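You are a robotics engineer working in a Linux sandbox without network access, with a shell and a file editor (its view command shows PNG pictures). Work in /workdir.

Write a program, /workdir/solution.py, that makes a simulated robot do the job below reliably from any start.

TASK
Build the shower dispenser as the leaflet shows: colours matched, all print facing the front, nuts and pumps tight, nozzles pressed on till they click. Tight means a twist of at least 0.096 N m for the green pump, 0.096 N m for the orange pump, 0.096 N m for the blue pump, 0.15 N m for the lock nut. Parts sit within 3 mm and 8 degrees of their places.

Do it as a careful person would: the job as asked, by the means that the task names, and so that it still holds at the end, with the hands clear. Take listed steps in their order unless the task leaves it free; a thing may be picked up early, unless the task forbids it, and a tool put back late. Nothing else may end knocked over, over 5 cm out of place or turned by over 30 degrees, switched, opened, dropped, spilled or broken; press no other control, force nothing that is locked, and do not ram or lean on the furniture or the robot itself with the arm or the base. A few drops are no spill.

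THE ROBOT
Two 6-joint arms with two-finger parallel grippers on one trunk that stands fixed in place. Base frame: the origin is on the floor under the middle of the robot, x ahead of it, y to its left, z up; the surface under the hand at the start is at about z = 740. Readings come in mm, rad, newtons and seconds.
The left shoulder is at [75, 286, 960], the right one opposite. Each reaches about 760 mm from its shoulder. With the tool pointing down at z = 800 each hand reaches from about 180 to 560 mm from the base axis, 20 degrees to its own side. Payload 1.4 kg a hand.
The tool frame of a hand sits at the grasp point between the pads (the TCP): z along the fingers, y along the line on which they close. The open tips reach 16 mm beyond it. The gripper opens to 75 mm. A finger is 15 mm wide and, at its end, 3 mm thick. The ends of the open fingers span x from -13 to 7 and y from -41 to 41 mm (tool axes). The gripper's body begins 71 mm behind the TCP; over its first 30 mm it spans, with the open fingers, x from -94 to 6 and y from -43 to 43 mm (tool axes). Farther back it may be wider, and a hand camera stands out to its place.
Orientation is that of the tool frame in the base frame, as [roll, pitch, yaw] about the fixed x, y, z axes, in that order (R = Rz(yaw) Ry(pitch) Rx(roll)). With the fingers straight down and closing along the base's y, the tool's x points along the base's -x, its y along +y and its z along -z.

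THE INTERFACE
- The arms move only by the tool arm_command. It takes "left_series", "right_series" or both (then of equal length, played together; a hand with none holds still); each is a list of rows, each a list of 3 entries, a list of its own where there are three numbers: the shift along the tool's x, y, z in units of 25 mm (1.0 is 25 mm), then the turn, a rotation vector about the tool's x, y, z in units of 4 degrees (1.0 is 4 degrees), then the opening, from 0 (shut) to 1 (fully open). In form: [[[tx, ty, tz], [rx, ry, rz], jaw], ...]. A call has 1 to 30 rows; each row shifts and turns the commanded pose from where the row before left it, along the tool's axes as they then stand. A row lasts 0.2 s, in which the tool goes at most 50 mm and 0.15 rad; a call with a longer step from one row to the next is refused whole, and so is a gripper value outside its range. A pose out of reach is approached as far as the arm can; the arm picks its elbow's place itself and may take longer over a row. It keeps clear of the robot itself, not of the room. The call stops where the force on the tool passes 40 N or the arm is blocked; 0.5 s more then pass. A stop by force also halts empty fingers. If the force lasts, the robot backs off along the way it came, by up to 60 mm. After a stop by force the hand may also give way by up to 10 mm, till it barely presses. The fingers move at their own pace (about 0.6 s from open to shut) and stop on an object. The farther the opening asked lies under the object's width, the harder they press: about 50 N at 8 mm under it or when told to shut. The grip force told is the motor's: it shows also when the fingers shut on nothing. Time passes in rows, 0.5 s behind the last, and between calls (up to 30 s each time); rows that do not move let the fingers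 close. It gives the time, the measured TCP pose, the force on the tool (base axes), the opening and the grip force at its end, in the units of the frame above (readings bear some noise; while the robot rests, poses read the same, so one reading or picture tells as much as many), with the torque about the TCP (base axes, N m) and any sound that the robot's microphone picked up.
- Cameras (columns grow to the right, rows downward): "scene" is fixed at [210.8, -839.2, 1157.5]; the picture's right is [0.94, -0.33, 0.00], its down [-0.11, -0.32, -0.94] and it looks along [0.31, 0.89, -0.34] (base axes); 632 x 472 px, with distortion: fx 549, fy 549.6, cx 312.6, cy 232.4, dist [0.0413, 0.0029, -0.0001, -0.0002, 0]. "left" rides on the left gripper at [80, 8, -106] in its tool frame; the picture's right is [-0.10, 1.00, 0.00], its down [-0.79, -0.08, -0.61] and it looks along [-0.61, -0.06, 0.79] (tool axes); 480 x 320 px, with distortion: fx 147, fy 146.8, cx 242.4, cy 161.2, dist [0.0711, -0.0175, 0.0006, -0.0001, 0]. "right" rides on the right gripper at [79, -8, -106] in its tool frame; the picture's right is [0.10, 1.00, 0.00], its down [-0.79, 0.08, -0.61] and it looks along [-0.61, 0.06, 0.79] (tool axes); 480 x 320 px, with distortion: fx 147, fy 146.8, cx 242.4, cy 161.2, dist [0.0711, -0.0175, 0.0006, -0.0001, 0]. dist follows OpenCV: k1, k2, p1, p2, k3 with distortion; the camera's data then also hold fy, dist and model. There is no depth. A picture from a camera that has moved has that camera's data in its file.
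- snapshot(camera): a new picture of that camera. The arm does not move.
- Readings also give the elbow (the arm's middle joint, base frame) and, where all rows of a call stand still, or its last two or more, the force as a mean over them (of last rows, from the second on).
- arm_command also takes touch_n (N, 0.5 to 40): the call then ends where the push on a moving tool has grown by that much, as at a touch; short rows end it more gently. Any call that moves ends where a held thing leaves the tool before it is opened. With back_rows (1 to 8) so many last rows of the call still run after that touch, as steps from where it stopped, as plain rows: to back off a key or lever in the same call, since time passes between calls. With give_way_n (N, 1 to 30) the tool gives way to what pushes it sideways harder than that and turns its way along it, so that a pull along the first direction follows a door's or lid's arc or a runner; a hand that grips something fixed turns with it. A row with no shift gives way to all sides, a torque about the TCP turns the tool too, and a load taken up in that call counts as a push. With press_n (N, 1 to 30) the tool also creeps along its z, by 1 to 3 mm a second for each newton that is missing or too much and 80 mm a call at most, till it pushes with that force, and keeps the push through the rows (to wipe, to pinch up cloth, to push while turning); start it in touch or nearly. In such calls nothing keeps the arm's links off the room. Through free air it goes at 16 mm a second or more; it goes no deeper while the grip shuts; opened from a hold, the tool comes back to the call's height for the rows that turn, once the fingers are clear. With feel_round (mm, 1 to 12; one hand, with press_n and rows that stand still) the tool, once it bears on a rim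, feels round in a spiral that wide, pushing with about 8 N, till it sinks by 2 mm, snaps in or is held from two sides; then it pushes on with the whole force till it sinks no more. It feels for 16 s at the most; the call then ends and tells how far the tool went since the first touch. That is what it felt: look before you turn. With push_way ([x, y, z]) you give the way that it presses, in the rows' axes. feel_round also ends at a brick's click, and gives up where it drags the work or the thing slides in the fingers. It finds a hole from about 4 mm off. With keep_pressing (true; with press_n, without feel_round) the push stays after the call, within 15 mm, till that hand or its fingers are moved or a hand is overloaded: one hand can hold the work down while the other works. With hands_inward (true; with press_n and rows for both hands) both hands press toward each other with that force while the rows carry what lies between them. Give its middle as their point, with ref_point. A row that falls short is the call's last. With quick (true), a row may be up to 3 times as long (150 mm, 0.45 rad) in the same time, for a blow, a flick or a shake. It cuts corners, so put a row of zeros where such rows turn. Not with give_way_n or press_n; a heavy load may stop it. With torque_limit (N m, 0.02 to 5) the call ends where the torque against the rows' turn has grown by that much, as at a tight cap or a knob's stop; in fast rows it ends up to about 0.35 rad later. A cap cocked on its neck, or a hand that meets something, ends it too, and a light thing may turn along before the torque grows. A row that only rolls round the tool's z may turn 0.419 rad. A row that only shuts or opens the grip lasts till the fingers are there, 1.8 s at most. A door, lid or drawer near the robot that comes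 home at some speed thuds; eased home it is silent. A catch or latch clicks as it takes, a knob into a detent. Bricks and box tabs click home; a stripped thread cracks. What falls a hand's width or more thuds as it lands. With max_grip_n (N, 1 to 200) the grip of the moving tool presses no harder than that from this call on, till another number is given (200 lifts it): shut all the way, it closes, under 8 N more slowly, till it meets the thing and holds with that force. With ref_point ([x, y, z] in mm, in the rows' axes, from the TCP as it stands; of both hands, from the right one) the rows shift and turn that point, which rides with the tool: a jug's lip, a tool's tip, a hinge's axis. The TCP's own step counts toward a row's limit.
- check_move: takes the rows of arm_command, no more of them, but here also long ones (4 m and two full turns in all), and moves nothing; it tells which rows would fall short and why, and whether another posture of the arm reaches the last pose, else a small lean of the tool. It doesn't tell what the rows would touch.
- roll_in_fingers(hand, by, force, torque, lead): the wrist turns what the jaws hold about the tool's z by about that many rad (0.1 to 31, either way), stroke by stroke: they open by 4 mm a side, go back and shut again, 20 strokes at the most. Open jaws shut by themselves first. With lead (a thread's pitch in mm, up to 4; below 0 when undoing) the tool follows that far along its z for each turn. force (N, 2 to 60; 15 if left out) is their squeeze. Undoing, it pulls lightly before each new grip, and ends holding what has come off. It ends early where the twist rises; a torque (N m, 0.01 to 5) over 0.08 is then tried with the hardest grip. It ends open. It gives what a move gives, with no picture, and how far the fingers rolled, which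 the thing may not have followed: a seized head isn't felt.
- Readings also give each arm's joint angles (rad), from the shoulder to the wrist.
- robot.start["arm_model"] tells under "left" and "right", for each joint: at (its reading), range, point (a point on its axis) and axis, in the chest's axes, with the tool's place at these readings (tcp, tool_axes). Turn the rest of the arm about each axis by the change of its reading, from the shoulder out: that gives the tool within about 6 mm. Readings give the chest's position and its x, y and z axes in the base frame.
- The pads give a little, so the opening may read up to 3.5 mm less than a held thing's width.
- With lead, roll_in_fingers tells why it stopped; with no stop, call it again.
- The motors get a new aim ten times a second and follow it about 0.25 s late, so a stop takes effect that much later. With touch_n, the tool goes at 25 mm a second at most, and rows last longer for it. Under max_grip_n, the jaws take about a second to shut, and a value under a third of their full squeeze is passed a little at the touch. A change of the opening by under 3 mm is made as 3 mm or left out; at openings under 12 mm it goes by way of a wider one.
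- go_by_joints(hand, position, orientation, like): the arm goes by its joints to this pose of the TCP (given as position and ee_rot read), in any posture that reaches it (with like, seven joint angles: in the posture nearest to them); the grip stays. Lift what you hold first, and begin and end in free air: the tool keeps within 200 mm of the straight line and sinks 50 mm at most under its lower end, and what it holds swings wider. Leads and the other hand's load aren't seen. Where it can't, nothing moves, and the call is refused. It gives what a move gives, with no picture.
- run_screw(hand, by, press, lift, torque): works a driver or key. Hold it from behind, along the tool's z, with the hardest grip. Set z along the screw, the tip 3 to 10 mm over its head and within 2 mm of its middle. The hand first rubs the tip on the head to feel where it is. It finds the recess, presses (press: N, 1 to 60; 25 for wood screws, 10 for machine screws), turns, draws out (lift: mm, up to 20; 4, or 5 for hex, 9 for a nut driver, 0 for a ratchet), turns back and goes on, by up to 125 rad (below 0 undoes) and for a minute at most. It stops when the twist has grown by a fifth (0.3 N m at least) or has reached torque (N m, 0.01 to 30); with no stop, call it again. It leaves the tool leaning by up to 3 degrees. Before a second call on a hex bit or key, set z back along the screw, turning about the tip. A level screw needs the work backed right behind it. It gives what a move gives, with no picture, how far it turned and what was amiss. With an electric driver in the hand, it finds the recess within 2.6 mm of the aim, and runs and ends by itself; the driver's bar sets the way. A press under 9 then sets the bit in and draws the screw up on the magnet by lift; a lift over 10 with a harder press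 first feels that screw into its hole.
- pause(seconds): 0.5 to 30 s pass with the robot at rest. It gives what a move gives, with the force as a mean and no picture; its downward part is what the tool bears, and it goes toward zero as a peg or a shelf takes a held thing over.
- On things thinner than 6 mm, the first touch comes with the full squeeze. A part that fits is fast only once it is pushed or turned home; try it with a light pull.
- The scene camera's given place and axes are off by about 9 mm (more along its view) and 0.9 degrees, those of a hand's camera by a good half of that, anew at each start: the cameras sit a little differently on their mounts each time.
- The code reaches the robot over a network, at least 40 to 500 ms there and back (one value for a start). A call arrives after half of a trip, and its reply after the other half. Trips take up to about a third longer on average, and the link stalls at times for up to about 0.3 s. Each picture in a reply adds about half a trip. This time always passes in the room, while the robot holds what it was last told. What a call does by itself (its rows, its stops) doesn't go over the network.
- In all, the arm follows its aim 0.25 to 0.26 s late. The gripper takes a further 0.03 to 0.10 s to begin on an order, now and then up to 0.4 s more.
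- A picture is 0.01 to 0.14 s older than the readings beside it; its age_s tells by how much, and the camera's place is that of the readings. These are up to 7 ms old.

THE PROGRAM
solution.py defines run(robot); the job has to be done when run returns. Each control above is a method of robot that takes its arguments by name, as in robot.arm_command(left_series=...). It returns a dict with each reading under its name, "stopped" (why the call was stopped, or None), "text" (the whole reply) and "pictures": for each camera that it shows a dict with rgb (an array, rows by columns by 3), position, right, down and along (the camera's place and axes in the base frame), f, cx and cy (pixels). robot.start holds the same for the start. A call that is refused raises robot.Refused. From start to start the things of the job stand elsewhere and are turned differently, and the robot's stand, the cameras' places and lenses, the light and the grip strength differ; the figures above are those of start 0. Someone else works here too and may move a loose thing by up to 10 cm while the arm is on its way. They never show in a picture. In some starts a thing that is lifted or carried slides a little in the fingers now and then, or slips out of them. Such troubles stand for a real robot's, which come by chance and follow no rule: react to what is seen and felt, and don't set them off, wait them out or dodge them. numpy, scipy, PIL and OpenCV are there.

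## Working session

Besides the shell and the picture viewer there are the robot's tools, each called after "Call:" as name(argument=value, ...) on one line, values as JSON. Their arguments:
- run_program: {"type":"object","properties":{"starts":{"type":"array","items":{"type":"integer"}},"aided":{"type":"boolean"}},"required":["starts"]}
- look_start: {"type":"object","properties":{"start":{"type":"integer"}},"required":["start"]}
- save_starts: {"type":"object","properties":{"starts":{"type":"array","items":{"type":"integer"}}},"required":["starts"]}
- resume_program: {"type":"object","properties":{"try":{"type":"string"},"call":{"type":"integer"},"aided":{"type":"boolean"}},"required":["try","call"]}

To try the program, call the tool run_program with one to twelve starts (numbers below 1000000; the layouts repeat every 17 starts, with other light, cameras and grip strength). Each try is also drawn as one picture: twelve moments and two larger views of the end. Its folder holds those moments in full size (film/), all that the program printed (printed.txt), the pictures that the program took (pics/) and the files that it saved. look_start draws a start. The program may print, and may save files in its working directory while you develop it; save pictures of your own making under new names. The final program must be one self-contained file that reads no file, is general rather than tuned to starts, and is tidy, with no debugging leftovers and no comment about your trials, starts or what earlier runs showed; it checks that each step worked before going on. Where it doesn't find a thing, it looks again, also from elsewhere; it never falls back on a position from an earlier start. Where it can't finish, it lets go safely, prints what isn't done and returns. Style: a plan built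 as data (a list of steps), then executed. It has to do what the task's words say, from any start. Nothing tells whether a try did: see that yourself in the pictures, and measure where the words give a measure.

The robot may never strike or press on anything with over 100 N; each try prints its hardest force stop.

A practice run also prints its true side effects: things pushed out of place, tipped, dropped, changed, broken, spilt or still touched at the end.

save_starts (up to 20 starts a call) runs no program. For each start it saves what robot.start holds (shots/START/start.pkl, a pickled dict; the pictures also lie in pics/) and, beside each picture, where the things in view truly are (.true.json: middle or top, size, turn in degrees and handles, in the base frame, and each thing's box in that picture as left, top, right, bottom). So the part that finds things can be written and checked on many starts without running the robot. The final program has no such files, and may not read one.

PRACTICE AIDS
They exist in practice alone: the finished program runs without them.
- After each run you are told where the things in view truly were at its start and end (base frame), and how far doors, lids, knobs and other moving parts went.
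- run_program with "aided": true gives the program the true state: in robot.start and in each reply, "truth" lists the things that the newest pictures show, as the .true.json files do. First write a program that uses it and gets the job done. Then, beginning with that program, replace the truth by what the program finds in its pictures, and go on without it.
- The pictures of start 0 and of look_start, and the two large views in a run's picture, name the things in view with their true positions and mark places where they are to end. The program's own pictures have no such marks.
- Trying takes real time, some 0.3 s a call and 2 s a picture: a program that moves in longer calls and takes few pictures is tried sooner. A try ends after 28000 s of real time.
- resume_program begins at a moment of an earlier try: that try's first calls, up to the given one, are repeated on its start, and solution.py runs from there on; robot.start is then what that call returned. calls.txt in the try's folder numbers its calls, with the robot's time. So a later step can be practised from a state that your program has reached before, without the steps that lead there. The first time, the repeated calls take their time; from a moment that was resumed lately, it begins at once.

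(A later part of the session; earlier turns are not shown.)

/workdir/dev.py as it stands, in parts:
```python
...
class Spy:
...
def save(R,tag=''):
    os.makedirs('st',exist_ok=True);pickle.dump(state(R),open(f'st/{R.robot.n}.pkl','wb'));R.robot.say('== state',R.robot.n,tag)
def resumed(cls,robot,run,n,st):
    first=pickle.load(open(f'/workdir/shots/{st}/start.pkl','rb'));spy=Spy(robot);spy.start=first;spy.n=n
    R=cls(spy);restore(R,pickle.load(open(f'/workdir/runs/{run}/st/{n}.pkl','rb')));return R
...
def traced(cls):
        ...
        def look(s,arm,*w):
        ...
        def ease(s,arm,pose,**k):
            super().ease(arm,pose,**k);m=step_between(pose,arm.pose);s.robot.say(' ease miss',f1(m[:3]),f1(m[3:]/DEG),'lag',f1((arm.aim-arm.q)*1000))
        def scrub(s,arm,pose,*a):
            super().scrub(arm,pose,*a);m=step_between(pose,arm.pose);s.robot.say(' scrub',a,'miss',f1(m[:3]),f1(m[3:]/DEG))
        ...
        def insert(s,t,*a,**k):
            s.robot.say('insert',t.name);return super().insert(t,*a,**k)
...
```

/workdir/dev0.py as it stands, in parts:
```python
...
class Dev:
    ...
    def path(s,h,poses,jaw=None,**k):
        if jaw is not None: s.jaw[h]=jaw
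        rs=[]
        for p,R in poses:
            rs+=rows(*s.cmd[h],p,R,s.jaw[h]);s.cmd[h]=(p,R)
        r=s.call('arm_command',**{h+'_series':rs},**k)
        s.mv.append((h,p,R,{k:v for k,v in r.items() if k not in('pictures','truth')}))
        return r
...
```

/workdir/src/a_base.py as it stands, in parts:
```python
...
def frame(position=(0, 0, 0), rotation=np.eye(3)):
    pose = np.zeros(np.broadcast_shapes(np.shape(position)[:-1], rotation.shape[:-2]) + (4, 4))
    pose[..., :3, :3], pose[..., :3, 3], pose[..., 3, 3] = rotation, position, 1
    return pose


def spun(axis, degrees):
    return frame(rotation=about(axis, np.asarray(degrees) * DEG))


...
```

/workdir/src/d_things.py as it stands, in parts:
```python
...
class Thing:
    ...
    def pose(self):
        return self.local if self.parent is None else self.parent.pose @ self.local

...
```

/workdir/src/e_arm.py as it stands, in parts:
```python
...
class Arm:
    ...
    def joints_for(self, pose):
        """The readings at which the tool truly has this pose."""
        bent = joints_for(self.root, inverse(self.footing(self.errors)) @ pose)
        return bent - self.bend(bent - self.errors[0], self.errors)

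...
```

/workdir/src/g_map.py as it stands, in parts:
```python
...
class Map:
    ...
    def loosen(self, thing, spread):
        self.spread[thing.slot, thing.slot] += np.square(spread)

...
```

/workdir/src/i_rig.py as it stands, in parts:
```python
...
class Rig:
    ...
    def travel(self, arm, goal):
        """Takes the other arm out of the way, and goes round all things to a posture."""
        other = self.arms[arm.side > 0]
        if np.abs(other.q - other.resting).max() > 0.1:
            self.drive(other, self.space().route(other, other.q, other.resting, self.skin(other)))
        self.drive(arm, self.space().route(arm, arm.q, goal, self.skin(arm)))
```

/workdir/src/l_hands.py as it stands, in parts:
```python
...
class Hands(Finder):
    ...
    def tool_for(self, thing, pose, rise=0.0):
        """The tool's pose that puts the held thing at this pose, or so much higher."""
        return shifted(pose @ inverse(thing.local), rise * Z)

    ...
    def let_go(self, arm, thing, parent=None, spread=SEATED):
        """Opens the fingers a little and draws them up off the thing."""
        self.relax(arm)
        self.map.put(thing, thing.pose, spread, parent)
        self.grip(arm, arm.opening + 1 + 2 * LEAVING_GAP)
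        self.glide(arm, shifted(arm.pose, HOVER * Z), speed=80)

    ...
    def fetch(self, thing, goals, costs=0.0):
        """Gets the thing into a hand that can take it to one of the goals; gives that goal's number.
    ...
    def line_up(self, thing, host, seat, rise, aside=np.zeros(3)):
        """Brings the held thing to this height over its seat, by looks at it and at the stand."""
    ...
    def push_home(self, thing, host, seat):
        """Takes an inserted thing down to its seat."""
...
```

```bash
cd /workdir; cat src/k_find.py src/l_hands.py src/m_work.py; cat dev.py lib.py solution.py
```

```text
# ---------------------------------------------------------------- finding things

# Place of the tool, heading, pitch and roll, for the left arm; the right arm's are mirrored.
SURVEY = [((275, 330, 975), 0, -8, 0), ((340, 390, 965), 15, 0, 75), ((420, 310, 975), 5, 18, 0),
          ((345, 250, 960), -5, 0, -75), ((405, 70, 975), -25, 18, 0), ((290, 90, 980), -15, -8, 0),
          ((350, 140, 960), -25, 0, 65)]
SECOND_SURVEY = [((380, 60, 960), -30, 5, -60), ((470, 200, 965), -10, 25, 70), ((330, 440, 965), 20, 0, -70),
                 ((450, 430, 975), 25, 25, 0), ((300, 220, 950), -15, -15, 40)]
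MOVED = np.array([2, 2, 0.2, 0.005, 0.005, 0.04])


class Finder(Rig):
    """Looks for the things, at the start and whenever one is not where it was."""

    def views(self, arm, views):
        mirror = np.array([1, arm.side, 1])
        return [arm.joints_for(aimed(place * mirror, heading * arm.side, pitch, roll * arm.side))
                for place, heading, pitch, roll in views]

    def survey(self):
        """Looks at the table from many sides with both hands, and finds all things."""
        for arm in self.arms:
            self.rebase(arm)
            self.drive(arm, [arm.resting])
        pictures, things = [], self.things
        flasks = [things[f"{colour} flask"] for colour in COLOURS]
        for views in (SURVEY, SECOND_SURVEY):
            for arm in self.arms:
                for q in self.views(arm, views):
                    self.travel(arm, q)
                    self.look(arm)
                    pictures.append(self.picture)
                    for thing in (things["stand"], things["bar"], *flasks):
                        if not thing.known:
                            self.map.find(thing, [self.picture], least=0.42, rests=1)
            for thing in [things["leaflet"], things["rack"], *flasks, things["holder"], *things.values()]:
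                if not thing.known and thing.kind.marks:
                    self.map.find(thing, pictures, least=0.16 if thing is things["holder"] else 0.25)
            if things["bar"].known:
                self.map.put(things["cradle"], shifted(things["bar"].pose, -10 * Z), RESTING / 10)
            if all(thing.known for thing in things.values()):
                break
        for colour in COLOURS:
            plate = things[f"{colour} nameplate"]
            if plate.pose[0, 1] < 0:
                plate.local = plate.local @ spun(Z, 180)
        places = np.array([thing.middle[:2] for thing in self.map.known()])
        self.area = np.array([places.min(0), places.max(0)])

    def search(self, thing):
        """Finds a thing anew: in the newest picture, then from round its old place, then from all over."""
        old, pictures = thing.middle, [self.picture]
        if self.map.find(thing, pictures, least=0.36):
            return
        arms = sorted((arm for arm in self.arms if not self.held(arm)), key=lambda arm: norm(arm.root - old))
        for arm in arms:
            for q in sorted(self.views(arm, SURVEY + SECOND_SURVEY), key=lambda q: self.view_cost(arm, q, old)):
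                self.travel(arm, q)
                self.look(arm)
                pictures.append(self.picture)
                if len(pictures) % 2 and self.map.find(thing, pictures, least=0.28):
                    return
        raise Trouble(f"the {thing.name} was not found")

    @staticmethod
    def view_cost(arm, q, point):
        """Low where the camera has the point near, and well above the fingers."""
        x, y, z = seen = apply(inverse(arm.camera_at(q)), point)
        return norm(seen) * (1 + np.abs(np.arctan2(x, z)) + 2 * np.abs(np.arctan2(y, z) + 0.45))

    def is_there(self, arm, thing):
        """Looks whether a loose thing still is where it was, and finds it anew if not."""
        self.map.loosen(thing, MOVED)
        if self.look(arm, thing):
            return True
        self.search(thing)
        return False


# ---------------------------------------------------------------- taking and setting

IN_HAND = np.array([1.5, 0.5, 1.5, 0.012, 0.04, 0.012])
SEATED = np.array([0.8, 0.8, 0.4, 0.01, 0.01, 0.02])
SEARCH = 1.3 * np.array([[0, 0, 0], [0, 0, 0], [0, 1, 0], [0, -1, 0], [1, 0, 0], [-1, 0, 0]])


class Hands(Finder):
    """Takes things, regrips them by way of the table and sets them into their places."""

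    def tool_for(self, thing, pose, rise=0.0):
        """The tool's pose that puts the held thing at this pose, or so much higher."""
        return shifted(pose @ inverse(thing.local), rise * Z)

    def take(self, thing, arm, grasp):
        """Grips and lifts a thing; does nothing more if a look shows that it lies elsewhere."""
        lift, before = lift_for(self.space(thing), thing.kind, thing.pose), thing.pose
        arm.jaw = min((grasp.width + 2 * TAKING_GAP) / 75, 1.0)
        self.travel(arm, arm.joints_for(shifted(thing.pose @ grasp.pose, HOVER * Z)))
        if not self.is_there(arm, thing) or norm(step_between(before, thing.pose) * [1, 1, 1, 50, 50, 50]) > 12:
            return
        if norm((thing.pose @ grasp.pose - arm.pose)[:2, 3]) > 3:
            self.glide(arm, shifted(thing.pose @ grasp.pose, (HOVER - 10) * Z))
        self.ease(arm, thing.pose @ grasp.pose, speed=50)
        self.grip(arm, 0)
        if not -4.5 < arm.opening - grasp.width < 2.5:
            self.grip(arm, grasp.width + 2 * TAKING_GAP)
            self.glide(arm, shifted(arm.pose, HOVER * Z))
            raise Trouble(f"the fingers did not close on the {thing.name}")
        self.map.put(thing, arm.pose @ self.squeezed(inverse(arm.pose) @ thing.pose, grasp), IN_HAND, arm)
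        self.glide(arm, shifted(arm.pose, lift * Z))
        self.check_hold(arm, thing)

    @staticmethod
    def squeezed(local, grasp):
        """A thing's pose in the hand once the pads have centred it and squared it up."""
        step = step_between(inverse(grasp.pose), local) * [1, 0, 1, 0, 1, 0]
        return nudged(inverse(grasp.pose), step)

    def check_hold(self, arm, thing):
        """Measures how the thing lies in the fingers, where it may have slid."""
        for slide in (0.3, 3):
            self.map.loosen(thing, IN_HAND * slide * [1, 0.1, 1, 0.5, 1, 0.5])
            if self.look(arm, thing):
                return
        raise Trouble(f"the {thing.name} is not seen in the fingers")

    def let_go(self, arm, thing, parent=None, spread=SEATED):
        """Opens the fingers a little and draws them up off the thing."""
        self.relax(arm)
        self.map.put(thing, thing.pose, spread, parent)
        self.grip(arm, arm.opening + 1 + 2 * LEAVING_GAP)
        self.glide(arm, shifted(arm.pose, HOVER * Z), speed=80)

    def set_down(self, thing, pose):
        """Sets the held thing on the table."""
        arm = thing.parent
        self.travel(arm, arm.joints_for(self.tool_for(thing, pose, 25)))
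        self.check_hold(arm, thing)
        self.ease(arm, self.tool_for(thing, pose, -2.5), speed=35)
        self.let_go(arm, thing)
        self.map.put(thing, pose, RESTING * [0.4, 0.4, 1, 1, 1, 0.4])
        self.is_there(arm, thing)

    def fetch(self, thing, goals, costs=0.0):
        """Gets the thing into a hand that can take it to one of the goals; gives that goal's number.

        goals is a function that gives their poses as they are known by then."""
        for _ in range(10):
            if not thing.known:
                self.search(thing)
            space, upright = self.space(thing), tilt_of(thing.pose) < 0.5
            options = [[], thing.kind.parks[:1], thing.kind.parks] if upright else [[], thing.kind.parks]
            for rests in options:
                parks = parking(space, thing.kind, self.area, rests)
                if carry := Carrier(self.arms, space, thing, goals(), parks, costs).first_carry():
                    break
            else:
                raise Trouble(f"no grasp takes the {thing.name} to its place")
            if thing.parent not in self.arms:
                self.take(thing, carry.arm, carry.grasp)
            elif carry.goal is None:
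                self.set_down(thing, carry.pose)
            else:
                return carry.goal
        raise Trouble(f"the {thing.name} did not come into a fit grasp")

    def rise_over(self, thing, host, seat):
        """How far the thing is above its seat."""
        return apply(inverse(host.pose), thing.pose[:3, 3])[2] - seat[2, 3]

    def line_up(self, thing, host, seat, rise, aside=np.zeros(3)):
        """Brings the held thing to this height over its seat, by looks at it and at the stand."""
        arm, stand = thing.parent, self.things["stand"]
        for attempt in range(4):
            self.map.loosen(thing, IN_HAND * [0.3, 0.05, 0.3, 0.2, 0.3, 0.2])
            self.map.loosen(stand, MOVED / 5)
            if not self.look(arm, stand, thing):
                self.check_hold(arm, thing)
                if not self.is_there(arm, stand):
                    raise Trouble("the stand was moved")
            tool = self.tool_for(thing, host.pose @ frame(aside) @ seat, rise)
            miss = step_between(thing.pose, tool @ thing.local)
            if attempt and norm(miss[:2]) < 0.9 + 0.3 * attempt and norm(miss[3:]) < 0.03:
                return
            self.ease(arm, tool)

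    def insert(self, thing, host, seat, depth):
        """Lowers the held thing into a seat of this depth, feeling round where it catches on the rim."""
        arm = thing.parent
        self.travel(arm, arm.joints_for(self.tool_for(thing, host.pose @ seat, depth + 22)))
        for aside in SEARCH:
            self.line_up(thing, host, seat, depth + 6, aside)
            inside = max(depth - 8, -2)
            tool = self.tool_for(thing, host.pose @ frame(aside) @ seat, inside)
            self.ease(arm, tool, speed=25)
            for sideways in (1.0, 2.0):
                if self.rise_over(thing, host, seat) > depth - 3.5:
                    self.scrub(arm, tool, sideways, 0.5)
            if self.rise_over(thing, host, seat) <= depth - 3.5:
                return
            self.glide(arm, shifted(tool, (depth + 8 - inside) * Z))
        raise Trouble(f"the {thing.name} did not go in")

    def push_home(self, thing, host, seat):
        """Takes an inserted thing down to its seat."""
        arm = thing.parent
        tool = self.tool_for(thing, host.pose @ seat, -3)
        self.ease(arm, tool)
        for sideways, down in ((1.5, 3), (3, 6), (3, 10)):
            if self.rise_over(thing, host, seat) > 1.6:
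                self.scrub(arm, tool, sideways, down)
        if self.rise_over(thing, host, seat) > 3:
            self.glide(arm, shifted(tool, 35 * Z))
            raise Trouble(f"the {thing.name} did not go all the way down")


# ---------------------------------------------------------------- the job

class Fitter(Hands):
    """The steps of the job."""

    def fit_in(self, name, seats):
        """Sets a part into its seat on the stand; seats are poses and depths, passed one after the other."""
        thing, stand = self.things[name], self.things["stand"]
        seat, *depths = seats
        self.fetch(thing, lambda: stand.pose @ seat[None])
        arm = thing.parent
        self.insert(thing, stand, seat, depths[0])
        self.push_home(thing, stand, seat)
        self.let_go(arm, thing, stand)
        self.map.loosen(thing, SEATED)
        self.look(arm, thing)
# dev wrapper: logging, truth comparison, state for resuming
from devv import *
import traceback
def f1(x): return np.array2string(np.asarray(x,float),precision=1,separator=',').replace(' ','').replace('.,',',').replace('.]',']')
class Spy:
    def __init__(s,r): s.r=r;s.start=r.start;s.Refused=r.Refused;s.n=0;s.t=0;s.truth=None;s.last=None;s.log=open('log.txt','w',buffering=1);s.npic=0
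    def say(s,*a): print(f'[{s.n}|{s.t:.0f}]',*a,file=s.log)
    def __getattr__(s,k):
        def f(**a):
            r=getattr(s.r,k)(**a);s.n+=1;s.t=r.get('t',s.t)
            if k=='snapshot': s.truth=r.get('truth');s.npic+=1
            else:
                s.last=r
                odd=[l for l in r['text'].split('\n') if not l.startswith(('left','right','t:','chest'))]
                if odd or r['stopped']: s.say('!!',k,r['stopped'],odd)
            return r
        return f
def pname(p): return None if p is None else p.name
def state(R):
    M=R.map
    return dict(n=R.robot.n,spread=M.spread.astype(np.float32),area=getattr(R,'area',None),arms=[{k:getattr(a,k) for k in('errors','aim','jaw','astray','last_look','tint','q','opening','mount','root','swing')} for a in M.arms],
      things={n:(t.local,pname(t.parent),t.known,t.paleness) for n,t in M.things.items()},extra={k:v for k,v in vars(R).items() if k in('done','site','clicked','places')})
def restore(R,S):
    M=R.map;M.spread=S['spread'].astype(float);R.area=S['area'];nodes={**M.things,**{a.name:a for a in M.arms},None:None}
    for a,d in zip(M.arms,S['arms']): vars(a).update(d)
    for n,(l,p,k,pl) in S['things'].items(): t=M.things[n];t.local,t.parent,t.known,t.paleness=l,nodes[p],k,pl
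    vars(R).update(S.get('extra',{}))
def save(R,tag=''):
    os.makedirs('st',exist_ok=True);pickle.dump(state(R),open(f'st/{R.robot.n}.pkl','wb'));R.robot.say('== state',R.robot.n,tag)
def resumed(cls,robot,run,n,st):
    first=pickle.load(open(f'/workdir/shots/{st}/start.pkl','rb'));spy=Spy(robot);spy.start=first;spy.n=n
    R=cls(spy);restore(R,pickle.load(open(f'/workdir/runs/{run}/st/{n}.pkl','rb')));return R
def rel_truth(R,t):
    """estimate minus truth, relative to the stand (stand axes)"""
    T=truth_poses(R.robot.truth or[]);st=R.things['stand']
    if 'stand' not in T or t is st: return ''
    c=[x for x in R.robot.truth if x['name'].replace('lock ','')==('nut' if 'nut' in t.name else t.name)]
    if not c: return ''
    pts=apply(t.pose,t.kind.corners);mid=(pts.min(0)+pts.max(0))/2 if tilt_of(t.pose)>.5 else t.middle
    x=min(c,key=lambda x:norm(x['centre']-mid));tr=apply(inverse(T['stand']),x['centre'])
    return f"true{f1(tr)}y{wrap(x['yaw']*DEG-yaw_of(T['stand']))/DEG:.0f}t{x['tilt']:.0f} err{f1(apply(inverse(st.pose),mid)-tr)}"
def traced(cls):
    class D(cls):
        def look(s,arm,*w):
            ti=s.map.take_in;got={}
            def take_in(*a): got.update(ti(*a));return got
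            s.map.take_in=take_in
            try: r=super().look(arm,*w)
            finally: del s.map.take_in
            os.makedirs('lk',exist_ok=True);P=s.picture
            pickle.dump((state(s),P.arm.side,P.raw,P.focal,P.centre,P.dist),open(f'lk/{s.robot.n}.pkl','wb'))
            s.robot.say(' look',arm.name[0],*[f"{t.name}:{-1 if got[t] is None else got[t]:.2f} {rel_truth(s,t)}" for t in w],'bad',[t.name for t,v in got.items() if v==0 and t not in w]);return r
        def ease(s,arm,pose,**k):
            super().ease(arm,pose,**k);m=step_between(pose,arm.pose);s.robot.say(' ease miss',f1(m[:3]),f1(m[3:]/DEG),'lag',f1((arm.aim-arm.q)*1000))
        def scrub(s,arm,pose,*a):
            super().scrub(arm,pose,*a);m=step_between(pose,arm.pose);s.robot.say(' scrub',a,'miss',f1(m[:3]),f1(m[3:]/DEG))
        def grip(s,arm,*a,**k):
            super().grip(arm,*a,**k);s.robot.say(' grip',f1(a),'->',arm.opening,s.robot.last[arm.name+'_finger_force'])
        def take(s,t,arm,g):
            T=t.pose@g.pose;s.robot.say('take',t.name,arm.name,f1(t.pose[:3,3]),'head',round(yaw_of(T@frame(rotation=DOWN))/DEG),'pitch',round(np.arccos(-T[2,2])/DEG),'w',g.width);return super().take(t,arm,g)
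        def set_down(s,t,p):
            s.robot.say('set_down',t.name,f1(p[:3,3]),round(yaw_of(p)/DEG),round(tilt_of(p)/DEG));return super().set_down(t,p)
        def insert(s,t,*a,**k):
            s.robot.say('insert',t.name);return super().insert(t,*a,**k)
        def search(s,t):
            s.robot.say('search',t.name);r=super().search(t);s.robot.say(' found',f1(t.pose[:3,3]),round(tilt_of(t.pose)/DEG),rel_truth(s,t));return r
    return D
def load_look(run,n):
    S,side,raw,f,c,d=pickle.load(open(f'/workdir/runs/{run}/lk/{n}.pkl','rb'))
    class Rb: start=pickle.load(open('/workdir/shots/0/start.pkl','rb'))
    R=Fitter(Rb);restore(R,S);a=R.arms[side<0];C=chain(a.root,a.q)[0]@a.mount
    P=Picture(dict(rgb=raw,f=f[0],fy=f[1],cx=c[0],cy=c[1],dist=d,position=C[:3,3],right=C[:3,0],down=C[:3,1],along=C[:3,2]),a)
    return R,P
import os,glob
os.environ.setdefault('OMP_NUM_THREADS','1');os.environ.setdefault('OPENBLAS_NUM_THREADS','1')
for _f in sorted(glob.glob(os.environ.get('SRC','/workdir/src')+'/*.py')):
    exec(compile(open(_f).read(),_f,'exec'))
import pickle,json,time,sys
np.set_printoptions(precision=2,suppress=True,linewidth=200)
from mont import mont
import sys; sys.path.insert(0,'/workdir')
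from dev import *
def run(robot):
    R=traced(Fitter)(Spy(robot));R.survey();save(R);errors(R.map,all_truth(16))
    try:
        for c in COLOURS:
            R.fit_in(c+' flask',(frame((POCKETS[c],ROW,FLOOR)),20.1));save(R,c)
    except Exception: traceback.print_exc()
```

View /workdir/start0/pics/000_scene.png

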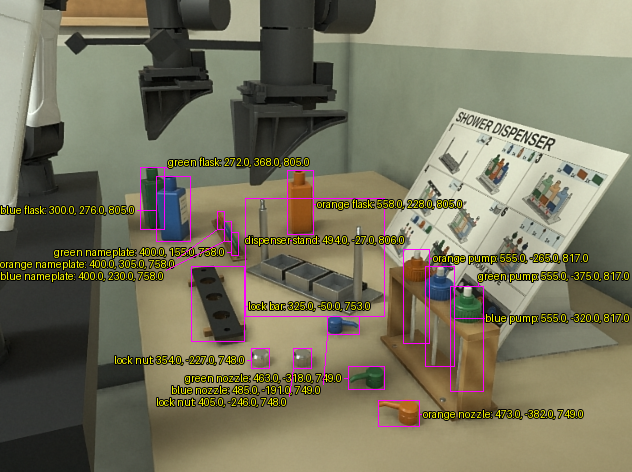

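```bash
cd /workdir; cat devv.py lk.py mont.py; ls v; ls runs/013_start16; cat runs/013_start16/log.txt | cut -c1-200 | tail -40
```

```text
from lib import *
def load_run(run):
    L=pickle.load(open(f'runs/{run}/log.pkl','rb'));st=int(run.split('start')[1])
    S=pickle.load(open(f'shots/{st%17}/start.pkl','rb'))
    if st>=17:
        for h in('left','right'):
            j=json.load(open(f'runs/{run}/pics/000_{h}.json'));d=dict(S['pictures'][h]);d['rgb']=cv2.imread(f'runs/{run}/pics/000_{h}.png')[...,::-1]
            S['pictures'][h]=d
    return S,L
def truth_poses(truth):
    out={};nuts=['first nut','second nut']
    for t in truth:
        T=frame([*t['centre'][:2],t['foot_top_z'][0]],about(Z,t['yaw']*DEG));n=t['name'].replace('dispenser ','').replace('lock ','')
        if 'nozzle' in n: T=T@frame([0,11.5,0])
        if n=='nut':
            if not nuts: continue
            n=nuts.pop(0)
        out[n]=T
    return out
def all_truth(st):
    T={}
    for c in ('scene','left','right'):
        for t in json.load(open(f'/workdir/shots/{st%17}/pics/000_{c}.true.json'))['things']: T[(t['name'],tuple(t['centre']))]=t
    return truth_poses(T.values())
def overlay(M,P,things=None,sc=2,hand=True,crop=None):
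    im=cv2.resize(P.raw[...,::-1],None,fx=sc,fy=sc,interpolation=cv2.INTER_CUBIC)
    def dots(u,c):
        for x,y in ((u[P.shows(u,1)]+.5)*sc-.5).round().astype(int): im[y,x]=c
    for t in things or M.known():
        e=M.edge_points(P,t);dots(P.pixels(apply(t.pose,e[0])),(255,0,255))
    if hand:
        a,b,_=P.hand.lines(apply(inverse(P.tool),P.pose[:3,3]));pts=(a[:,None]+(b-a)[:,None]*np.linspace(0,1,25)[:,None]).reshape(-1,3)
        pts=pts[pts[:,2]>-90];dots(P.pixels(apply(P.tool,pts)),(0,255,255))
    if crop: im=im[crop[1]*sc:crop[3]*sc,crop[0]*sc:crop[2]*sc]
    return im
def errors(M,T,show=True):
    names=[n for n in T if n in M.things and M.things[n].known]
    T=dict(T)
    if 'first nut' in names:
        nuts=[T['first nut'],T['second nut']]
        for n in('first nut','second nut'):
            if M.things[n].known: T[n]=min(nuts,key=lambda p:norm(p[:3,3]-M.things[n].pose[:3,3]))
    A=np.array([M.things[n].pose[:2,3] for n in names]);B=np.array([T[n][:2,3] for n in names]);ok=norm(A-B)<35
    a,b=A-A[ok].mean(0),B-B[ok].mean(0);an=np.arctan2((a[ok,0]*b[ok,1]-a[ok,1]*b[ok,0]).sum(),(a*b)[ok].sum());e=a@about(Z,an)[:2,:2].T-b
    out={}
    for n,x in zip(names,e):
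        y=wrap(yaw_of(M.things[n].pose)+an-yaw_of(T[n]))/DEG;k=M.things[n].kind
        per=90 if 'flask' in n else 180 if n=='bar' or 'plate' in n else 360
        out[n]=(norm(x),0 if k.round else (y+per/2)%per-per/2,M.things[n].pose[2,3]-T[n][2,3])
    if show: print(' gauge',A[ok].mean(0)-B[ok].mean(0),round(an/DEG,2),' '.join(f"{n[0]}{n.split()[-1][:3]}:{v[0]:.1f}/{v[1]:.0f}" for n,v in out.items()),'MISSING',[n for n,t in M.things.items() if not t.known])
    return out
def load_survey(run):
    M0,Ps=pickle.load(open(f'runs/{run}/survey.pkl','rb'));st=int(run.split('start')[1])
    M=Map(pickle.load(open(f'shots/{st}/start.pkl','rb')))
    for P in Ps: P.arm=M.arms[P.arm.side<0];P.place()
    return M0,M,Ps,all_truth(st)
def depth_in(kind, points):
    """How deep the deepest of the points lies in the shape; below zero outside."""
    return np.max([-(points @ solid.planes[:, :3].T + solid.planes[:, 3]).max(-1).min(-1)
                   for solid in kind.solids], 0)


from dev import *
run=sys.argv[1];run=sorted(glob.glob(f'runs/{run}*'))[-1][5:];ns=eval(sys.argv[2]);sc=float(sys.argv[3]) if len(sys.argv)>3 else 1;crop=eval(sys.argv[4]) if len(sys.argv)>4 else (80,0,400,240)
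ims=[]
for n in ns:
    R,P=load_look(run,n);ims.append(overlay(R.map,P,sc=2,crop=crop,hand=False))
mont(ims,max(1,int(1400/(ims[0].shape[1]*sc))),sc,labels=ns)
import sys,pickle,cv2,numpy as np
def mont(ims,cols,scale=1,out='v/m.png',labels=None):
    ims=[cv2.resize(i,None,fx=scale,fy=scale,interpolation=cv2.INTER_CUBIC) for i in ims]
    H=max(i.shape[0] for i in ims);W=max(i.shape[1] for i in ims)
    rows=(len(ims)+cols-1)//cols
    M=np.zeros((rows*H,cols*W,3),np.uint8)
    for k,i in enumerate(ims):
        i=i.copy()
        if labels is not None: cv2.putText(i,str(labels[k]),(4,16),0,.55,(0,255,255),1,cv2.LINE_AA)
        M[k//cols*H:k//cols*H+i.shape[0],k%cols*W:k%cols*W+i.shape[1]]=i
    cv2.imwrite(out,M)
if __name__=='__main__':
    L=pickle.load(open(sys.argv[1]+'/log.pkl','rb'))
    idx=eval(sys.argv[2]);cols=int(sys.argv[3]);sc=float(sys.argv[4])
    crop=eval(sys.argv[5]) if len(sys.argv)>5 else None
    ims=[L[i]['pic']['rgb'][...,::-1] for i in idx]
    if crop: ims=[i[crop[1]:crop[3],crop[0]:crop[2]] for i in ims]
    mont(ims,cols,sc,labels=list(idx))
006_start1.pkl
006_start16.pkl
006_start16b.pkl
006_start1b.pkl
006_start3.pkl
006_start3b.pkl
a.png
b.png
l16.png
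l2.png
l7.png
m.png
m1.png
m2.png
o.txt
calls.txt
film
film.png
lk
log.txt
pics
printed.txt
solution.py
st
[43|101]  ease miss [-0.2,1.2,-1.3] [0.3,0.2,0.1] lag [-1.2,-3.1,0.1,-3.2,-1.1,-0.1]
[44|101]  look l stand:0.76  green flask:0.74 true[-62.4,6.7,95]y0t1 err[-0.3,1.1,-1.1] bad ['bar']
[45|104]  ease miss [-0.1,0,0] [0.1,0.1,0.2] lag [0.5,-2.3,4,-4.8,-1.7,-3.9]
[46|107]  ease miss [0.4,0.1,2.7] [-0.1,-0,-0] lag [-1.2,3.5,5.5,-7,1.2,1.6]
[48|109]  grip [31.7] -> 31.8 0.1
[50|110]  look l green flask:0.78 true[-61.5,7.8,71]y0t0 err[-0.1,0.6,-1.5] bad ['bar', 'green pump', 'orange nameplate']
[50|110] == state 50 green
[50|110] take orange flask left [549.4,58.2,739.8] head -76 pitch 35 w 22.9
[52|114]  look l orange flask:0.84 true[-111.2,172.4,65]y-103t0 err[-0.7,1.5,-0.1] bad ['green flask', 'orange nozzle']
[53|118]  ease miss [-0.9,-0.4,0.2] [0.2,0.1,-0.2] lag [1.8,-0.8,3.5,-6.7,-1.1,2.9]
[54|119]  grip [0] -> 22.9 52.3
[56|121]  look l orange flask:0.87 true[-112.1,170.4,105]y-103t2 err[1.5,1.8,-0.2] bad ['first nut']
[56|121] insert orange flask
[58|129]  look l stand:0.70  orange flask:0.70 true[-2.4,6.9,111]y-1t2 err[-0.3,1.6,-0] bad ['green flask']
[59|132]  ease miss [-0.2,0.1,-1.5] [-0.1,0.5,-0] lag [-2.4,-2.1,-0.4,1.2,7.8,2.8]
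[60|132]  look l stand:0.74  orange flask:0.65 true[-0.4,7,94]y0t1 err[-0,1.3,0.1] bad []
[61|135]  ease miss [0.6,1.3,-1.4] [-0.1,0.1,0.2] lag [-3.5,2.1,-9,7.6,2.5,0.8]
[62|137]  ease miss [1.1,1.1,3.9] [-0.3,-0.2,-0.1] lag [-3.5,12.4,-6.3,3.6,0.5,6]
[64|140]  grip [31.9] -> 31.8 0.0
[66|141]  look l orange flask:0.69 true[0.6,8,71]y0t0 err[-0.5,1.4,-0.3] bad []
[66|141] == state 66 orange
[66|141] take blue flask left [452.8,329.6,740.4] head 2 pitch 25 w 22.9
[68|145]  look l blue flask:0.78 true[-375.7,61.4,65]y65t0 err[-1.9,-0.5,0.2] bad []
[69|148]  ease miss [-0.3,-0.4,-0] [0.1,0.2,-0.2] lag [2.2,-1.7,3.2,-5.1,-1.8,2.5]
[70|149]  grip [0] -> 22.7 52.4
[72|151]  look l blue flask:0.78 true[-375.6,59.4,107]y65t1 err[-2,1.1,0.1] bad []
[72|151] insert blue flask
[74|158]  look l stand:0.95  blue flask:0.59 true[56.8,5,111]y1t0 err[1.9,2.2,-0.9] bad []
[75|161]  ease miss [-0.4,3,-3.7] [0.5,0.4,-0] lag [-3,-2.4,-8,-1.4,1.1,3.6]
[76|161]  look l stand:0.89  blue flask:0.77 true[56.8,5,93]y1t0 err[2,1.5,-1.7] bad ['blue pump']
[77|164]  ease miss [-0.2,1.2,-1.6] [0.3,0.2,-0.2] lag [-1.4,-3.2,0.5,-4.2,2.1,4.7]
[78|164]  look l stand:0.94  blue flask:0.73 true[58.8,6.1,95]y1t1 err[1.9,1.2,-1.5] bad ['green pump']
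[79|167]  ease miss [0.3,1.6,-4] [0.3,0.3,-0.2] lag [-3.2,-6,-3.7,1,4,5.8]
[80|167]  look l stand:0.92  blue flask:0.72 true[58.8,6.1,93]y0t1 err[1.5,1.2,-1.1] bad ['orange flask', 'green pump']
[81|170]  ease miss [-1.7,0.9,-3.8] [0.5,0.3,0] lag [2.2,-3.8,-6.5,1.2,-2.4,-1.6]
[82|172]  ease miss [-0.8,1.5,-1.6] [0.1,0.3,-0.2] lag [-1.9,0.8,-6.7,0.6,5.2,3.3]
[83|175]  ease miss [-0.3,1,3.8] [-0.3,-0.1,-0.3] lag [-1.8,11.4,-5.1,-2,4.4,5]
[85|177]  grip [31.7] -> 31.8 0.1
[87|179]  look l blue flask:0.67 true[61.7,8.2,71]y0t0 err[0.7,0.9,-0.2] bad ['green pump', 'blue pump']
[87|179] == state 87 blue
```

```bash
cd /workdir; cat > src/m_work.py <<'EOF'


# ---------------------------------------------------------------- the job

class Fitter(Hands):
    """The steps of the job."""

    def fit_in(self, name, seats, depth):
        """Sets a part into one of its seats on the stand."""
        thing, stand = self.things[name], self.things["stand"]
        seat = seats[self.fetch(thing, lambda: stand.pose @ seats)]
        arm = thing.parent
        self.insert(thing, stand, seat, depth)
        self.push_home(thing, stand, seat)
        self.let_go(arm, thing, stand)
        self.map.loosen(thing, SEATED)
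        self.look(arm, thing)
EOF
cat > solution.py <<'EOF'
import sys; sys.path.insert(0,'/workdir')
from dev import *
def run(robot):
    R=resumed(traced(Fitter),robot,'013_start16',87,16)
    try:
        R.fit_in('bar',frame((0,ROW,POST_TOP))@spun(Z,[0,180]),STUD_TOP-POST_TOP+4.2);save(R,'bar')
        nut,stand=R.things['first nut'],R.things['stand']
        seats=frame((POSTS[1],ROW,STUD_TOP))@spun(Z,ALL_ROUND)
        seat=seats[R.fetch(nut,lambda:stand.pose@seats)];arm=nut.parent
        R.travel(arm,arm.joints_for(R.tool_for(nut,stand.pose@seat,22)))
        R.line_up(nut,stand,seat,5);save(R,'nut above')
        tool=R.tool_for(nut,stand.pose@seat,-8)
        R.ease(arm,tool,speed=25);R.look(arm,stand,nut)
        R.scrub(arm,tool,1.5,3);R.look(arm,stand,nut);save(R,'nut on')
    except Exception: traceback.print_exc()
EOF
```

```text
(no output)
```

Call:
resume_program(try="013_start16", call=87, aided=true)

```text
start 16: the program ran to its end; ended at 222 s after 20 calls; force stops 0; side effects: hk lock is still touched; picture: runs/014_start16/film.png
truly, at the start (base frame, mm): dispenser stand middle [371.0, -42.0, 806.0], turned -93.0 degrees; green flask middle [240.0, 227.0, 805.0], turned -165.0 degrees; green nameplate middle [350.0, 155.0, 758.0], turned -90.0 degrees; orange flask middle [549.0, 60.0, 805.0], turned 164.0 degrees; orange nameplate middle [350.0, 305.0, 758.0], turned -90.0 degrees; blue flask middle [452.0, 330.0, 805.0], turned -28.0 degrees; blue nameplate middle [350.0, 230.0, 758.0], turned -90.0 degrees; lock bar middle [275.0, -50.0, 753.0], turned -90.0 degrees; green pump middle [505.0, -375.0, 817.0], turned -90.0 degrees; green nozzle middle [438.0, -222.0, 749.0], turned -97.0 degrees; orange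 pump middle [505.0, -265.0, 817.0], turned -90.0 degrees; orange nozzle middle [314.0, -314.0, 749.0], turned -55.0 degrees; blue pump middle [505.0, -320.0, 817.0], turned -90.0 degrees; blue nozzle middle [522.0, -179.0, 749.0], turned 88.0 degrees; lock nut middle [236.0, -226.0, 748.0], turned -110.0 degrees; lock nut middle [319.0, -231.0, 748.0], turned -125.0 degrees
truly, at the end (base frame, mm): dispenser stand middle [371.0, -42.0, 806.0], turned -93.0 degrees; green flask middle [382.0, 19.0, 811.0], turned -93.0 degrees; green nameplate middle [350.0, 155.0, 758.0], turned -90.0 degrees; orange flask middle [379.0, -43.0, 811.0], turned -93.0 degrees; orange nameplate middle [350.0, 305.0, 758.0], turned -90.0 degrees; blue flask middle [376.0, -104.0, 811.0], turned -93.0 degrees; blue nameplate middle [350.0, 230.0, 758.0], turned -90.0 degrees; lock bar middle [236.0, -479.0, 998.0], turned 139.0 degrees; green pump middle [505.0, -375.0, 817.0], turned -90.0 degrees; green nozzle middle [438.0, -222.0, 749.0], turned -97.0 degrees; orange pump middle [505.0, -265.0, 817.0], turned -90.0 degrees; orange nozzle middle [314.0, -314.0, 749.0], turned -55.0 degrees; blue pump middle [505.0, -320.0, 817.0], turned -90.0 degrees; blue nozzle middle [522.0, -179.0, 749.0], turned 88.0 degrees; lock nut middle [236.0, -226.0, 748.0], turned -110.0 degrees; lock nut middle [319.0, -231.0, 748.0], turned -125.0 degrees
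Traceback (most recent call last):
  File "solution.py", line 6, in run
    R.fit_in('bar',frame((0,ROW,POST_TOP))@spun(Z,[0,180]),STUD_TOP-POST_TOP+4.2);save(R,'bar')
    ~~~~~~~~^^^^^^^^^^^^^^^^^^^^^^^^^^^^^^^^^^^^^^^^^^^^^^^^^^^^^^^^^^^^^^^^^^^^^
  File "/workdir/src/m_work.py", line 13, in fit_in
    self.insert(thing, stand, seat, depth)
    ~~~~~~~~~~~^^^^^^^^^^^^^^^^^^^^^^^^^^^
  File "/workdir/dev.py", line 64, in insert
    s.robot.say('insert',t.name);return super().insert(t,*a,**k)
                                        ~~~~~~~~~~~~~~^^^^^^^^^^
  File "/workdir/src/l_hands.py", line 115, in insert
    self.line_up(thing, host, seat, depth + 6, aside)
    ~~~~~~~~~~~~^^^^^^^^^^^^^^^^^^^^^^^^^^^^^^^^^^^^^
  File "/workdir/src/l_hands.py", line 103, in line_up
    raise Trouble("the stand was moved")
lib.Trouble: the stand was moved
```

```bash
cd /workdir; cut -c1-260 runs/014_start16/log.txt; ls runs/014_start16/lk
```

```text
[87|0] take bar right [273.5,-50.5,749.8] head 90 pitch 10 w 40
[90|190]  look r bar:0.92 true[13,-95.4,13]y3t0 err[-0.9,0.8,-0.1] bad ['orange flask']
[91|194]  ease miss [1,0.1,1.5] [0.1,-0.3,-0.1] lag [0.5,5.4,-0.9,0.6,3.5,-0]
[92|195]  grip [0] -> 39.0 51.9
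[94|197]  look r bar:0.90 true[15,-95.3,56]y3t0 err[-0.1,0.7,-0.3] bad ['orange flask']
[94|197] insert bar
[96|200]  look r stand:-1.00  bar:0.85 true[0.7,6,160]y0t0 err[1,2,0] bad []
[97|200]  look r bar:0.84 true[0.7,6,160]y0t0 err[1,2.2,-0] bad []
[98|200]  look r stand:-1.00  bad []
[98|200] search stand
[101|210]  look l bad []
[103|213]  look l bad ['green flask']
[105|219]  look l bad ['orange flask', 'blue flask']
[107|222]  look l bad ['green flask', 'orange flask', 'blue flask', 'orange pump', 'green nozzle']
[107|222]  found [369.1,-43.2,739.9] 0 
101.pkl
103.pkl
105.pkl
107.pkl
90.pkl
94.pkl
96.pkl
97.pkl
98.pkl
```

```bash
cd /workdir; python3 lk.py 014 "[90,96]" 0.75 "(0,0,480,320)"
```

```text
(no output)
```

View /workdir/v/m.png

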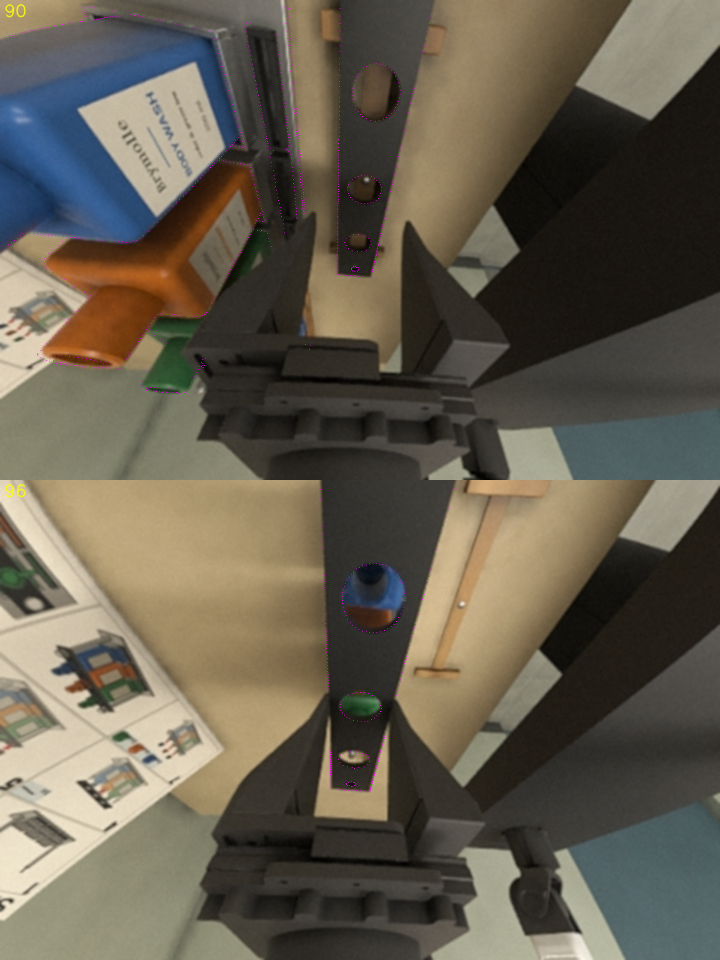

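```bash
cd /workdir; ls -lt *.py | head -20; for f in t4 t5 t6 t7 t8; do echo "## $f"; head -c 2500 $f.py; done
```

```text
-rw-r--r-- 1 agent agent  782 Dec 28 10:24 solution.py
-rw-r--r-- 1 agent agent  808 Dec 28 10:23 t3.py
-rw-r--r-- 1 agent agent  372 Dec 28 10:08 lk.py
-rw-r--r-- 1 agent agent 4937 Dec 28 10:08 dev.py
-rw-r--r-- 1 agent agent 3287 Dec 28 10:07 devv.py
-rw-r--r-- 1 agent agent  714 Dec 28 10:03 t2.py
-rw-r--r-- 1 agent agent 1282 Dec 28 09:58 t8.py
-rw-r--r-- 1 agent agent 1516 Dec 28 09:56 t7.py
-rw-r--r-- 1 agent agent  824 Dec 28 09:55 t6.py
-rw-r--r-- 1 agent agent 1020 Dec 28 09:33 t5.py
-rw-r--r-- 1 agent agent  686 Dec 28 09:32 t4.py
-rw-r--r-- 1 agent agent  573 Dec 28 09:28 t1.py
-rw-r--r-- 1 agent agent  341 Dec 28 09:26 lib.py
-rw-r--r-- 1 agent agent 7473 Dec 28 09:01 devfit.py
-rw-r--r-- 1 agent agent 4032 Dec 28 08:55 dev0.py
-rw-r--r-- 1 agent agent  928 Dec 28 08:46 mont.py
-rw-r--r-- 1 agent agent 2362 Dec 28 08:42 kin0.py
-rw-r--r-- 1 agent agent  695 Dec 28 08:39 tab.py
## t4
from devv import *
run=sys.argv[1];M,Ps=pickle.load(open(f'v/{run}.pkl','rb'));T=all_truth(int(run.split('start')[1]))
Ps=Ps[::2]
for n,th in M.things.items():
    if th.known: continue
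    t0=time.time()
    for P in Ps: P.place()
    Bs=[Backdrop(P,M.known()) for P in Ps];pose,sc=M.search(th,Bs,th.kind.rests[0]);s=''
    if sc>.3:
        M.put(th,pose,RESTING*[.4,.4,1,1,1,1])
        for P in Ps:
            M.enter(P);M.last_fit=None;q=M.measure(P,th)
            if q is not None: s+=f" {M.last_fit[0]:.2f}/{M.last_fit[1]:.0f}"
    print(n,f'{time.time()-t0:.1f}s {sc:.2f}',th.pose[:3,3],round(yaw_of(th.pose)/DEG),s)
errors(M,T)
pickle.dump((M,Ps),open(f'v/{run}b.pkl','wb'))
## t5
from devv import *
ims=[]
for run in('006_start16','006_start3','006_start1'):
    M,Ps=pickle.load(open(f'v/{run}b.pkl','rb'));B=M.things['bar'].pose[:3,3]
    xs,ys=np.meshgrid(np.arange(-120,520,1.5),np.arange(480,-420,-1.5));acc=[];
    for P in Ps:
        P.place();pts=np.stack([xs+B[0],ys+B[1],xs*0+740],-1);u=P.pixels(pts)
        ok=P.shows(u)&~sample(cv2.dilate(P.cast(grid(np.arange(320),np.arange(480))[:,::-1].reshape(320,480,2),[])[2].astype(np.uint8),np.ones((9,9))),u).astype(bool)&(norm(pts-P.pose[:3,3])<600)
        acc.append(np.where(ok[...,None],sample(P.raw*P.gain,u),np.nan).astype(np.float16))
    im=np.nan_to_num(np.nanmedian(np.array(acc,np.float32),0)).clip(0,255).astype(np.uint8)[...,::-1].copy()
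    for x in range(-100,520,50): cv2.putText(im,str(x),(int((x+120)/1.5),10),0,.3,(0,0,255));im[:20,int((x+120)/1.5)]=(0,0,255)
    for y in range(-400,480,50): cv2.putText(im,str(y),(0,int((480-y)/1.5)),0,.3,(0,0,255));im[int((480-y)/1.5),-20:]=(0,0,255)
    ims.append(im)
mont(ims,3,1.2)
## t6
from lib import *
np.set_printoptions(formatter={'float':lambda x:f'{x:5.1f}'})
for run in('010_start0','010_start13','010_start15'):
  rec=pickle.load(open(f'runs/{run}/rec.pkl','rb'))
  for h in('left','right'):
    r=[x for x in rec if x[0]==h];q0,g,aim,q=[np.array([x[k] for x in r]) for k in(1,2,3,4)]
    out=[]
    for j in range(6):
        m=np.abs(g-q0)[:,j]>.015;s=np.sign(g-q0)[m,j];lag=(aim-q)[m,j]*1000
        A=np.c_[np.ones(m.sum()),s];p=np.linalg.lstsq(A,lag,rcond=None)[0];out.append((*p,np.std(lag-A@p)))
    out=np.array(out);root=np.array([60,300,867.])
    e=chain(root,q)[0][:,:3,3]-chain(root,g)[0][:,:3,3];d=norm(g-q0)
    print(run[-2:],h[0],'bias',out[:,0],'fric',out[:,1],'sd',out[:,2],'hor rms big/mid/small',np.array([np.sqrt((e[m,:2]**2).sum(1).mean()) for m in(d>.3,(d<.3)&(d>.03),d<.03)]))
## t7
from devv import *
OUT=[]
def base(M): M.spread=np.diag(np.r_[np.tile((ARM_SPREAD*[[1],[1],[1],[4],[1]]).ravel(),2),np.ones(6*len(M.things))]**2)
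def sets():
    for run in('010_start0','010_start13','010_start15'):
        M0,M,Ps,T=load_survey(run)
        for a,b in zip(M.arms,M0.arms): a.errors=b.errors.copy()
        yield run,M,Ps,T
    for st in(1,3,13,16):
        S,L=load_run(f'006_start{st}');M=Map(S);Ps=[]
        for r in L[::2]:
            a=M.arms[r['cam']=='right'];a.read(r['read']);Ps.append(Picture(r['pic'],a))
        yield f'006_{st}',M,Ps,all_truth(st)
for run,M,Ps,T in sets():
    for it in range(3):
        base(M)
        for n,p in T.items():
            if 'flask' in n and run[-2:]=='15' and 'green' in n or 'plate' in n: continue
            M.put(M.things[n],p,[.3,.3,.2,.002,.002,.01])
        q=[]
        for P in Ps: q+=[v for v in M.take_in(P).values() if v is not None]
    print(run,np.mean(q),np.mean(np.array(q)>0),[(a.errors[0]*1000).round().tolist()+a.errors[3,:3].round().tolist() for a in M.arms])
    for P in Ps:
        a=P.arm;e=a.errors.copy();d=np.zeros(len(M.spread))+1e-10;sl=a.slot[24:];d[sl]=np.array([4,4,4,.015,.015,.015])**2;M.spread=np.diag(d)
        P.place()
        for t in sorted(M.known(),key=lambda t:-t.kind.radius): M.measure(P,t,.6)
        tool=a.tool_at(P.q)[:3,:3];B=np.kron(np.eye(2),tool)
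        OUT.append((run,a.name,a.root,a.mount,P.q,P.pose.copy(),B@M.spread[np.ix_(sl,sl)]@B.T));a.errors=e
pickle.dump(OUT,open('cams2.pkl','wb'))
## t8
from lib import *
from scipy.optimize import least_squares
OUT=pickle.load(open('cams2.pkl','rb'))
keys=sorted({o[:2] for o in OUT})
PR=np.array([[.012,.012,.012,.045,.025,.045],[1e-6,.001,.001,.005,.005,1e-6],[20,20,20,.005,.012,.005],[5,5,5,.006,.006,.006]])
def model(p,root,mount,q,ref):
    qq=q+p[0]+(SAG+p[1])*weight_torques(root,q)
    d=chain(root,ref)[0][:3,3]-chain(root,ref+p[0])[0][:3,3]
    return frame(d)@nudged(frame(root),p[2])@frame(-root)@chain(root,qq)[0]@nudged(mount,p[3])
R=[]
for k in keys:
    O=[o for o in OUT if o[:2]==k];root,mount=O[0][2:4];q=np.array([o[4] for o in O]);C=np.array([o[5] for o in O])
    W=np.array([np.linalg.cholesky(np.linalg.inv(o[6]+np.diag(np.array([.4,.4,.4,.0015,.0015,.0015])**2))).T for o in O])
    ref=joints_for(root,aimed((360,np.sign(root[1])*220,850),0))
    f=lambda x:np.r_[(W@step_between(C,model(x.reshape(4,6)*PR,root,mount,q,ref))[...,None]).ravel(),x]
    s=least_squares(f,np.zeros(24),loss='soft_l1');p=s.x.reshape(4,6)*PR;R.append(p)
    print(k,(p[0]*1000).round(),(p[1]*1000).round(1)[1:5],p[2,:3].round(1),(p[2,3:]*1000).round(),p[3,:3].round(),(p[3,3:]*1000).round())
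R=np.array(R)*np.array([[1000]*6,[1000]*6,[1,1,1,1000,1000,1000],[1,1,1,1000,1000,1000]]);print(R.mean(0),R.std(0),sep='\n');print(ref)
```

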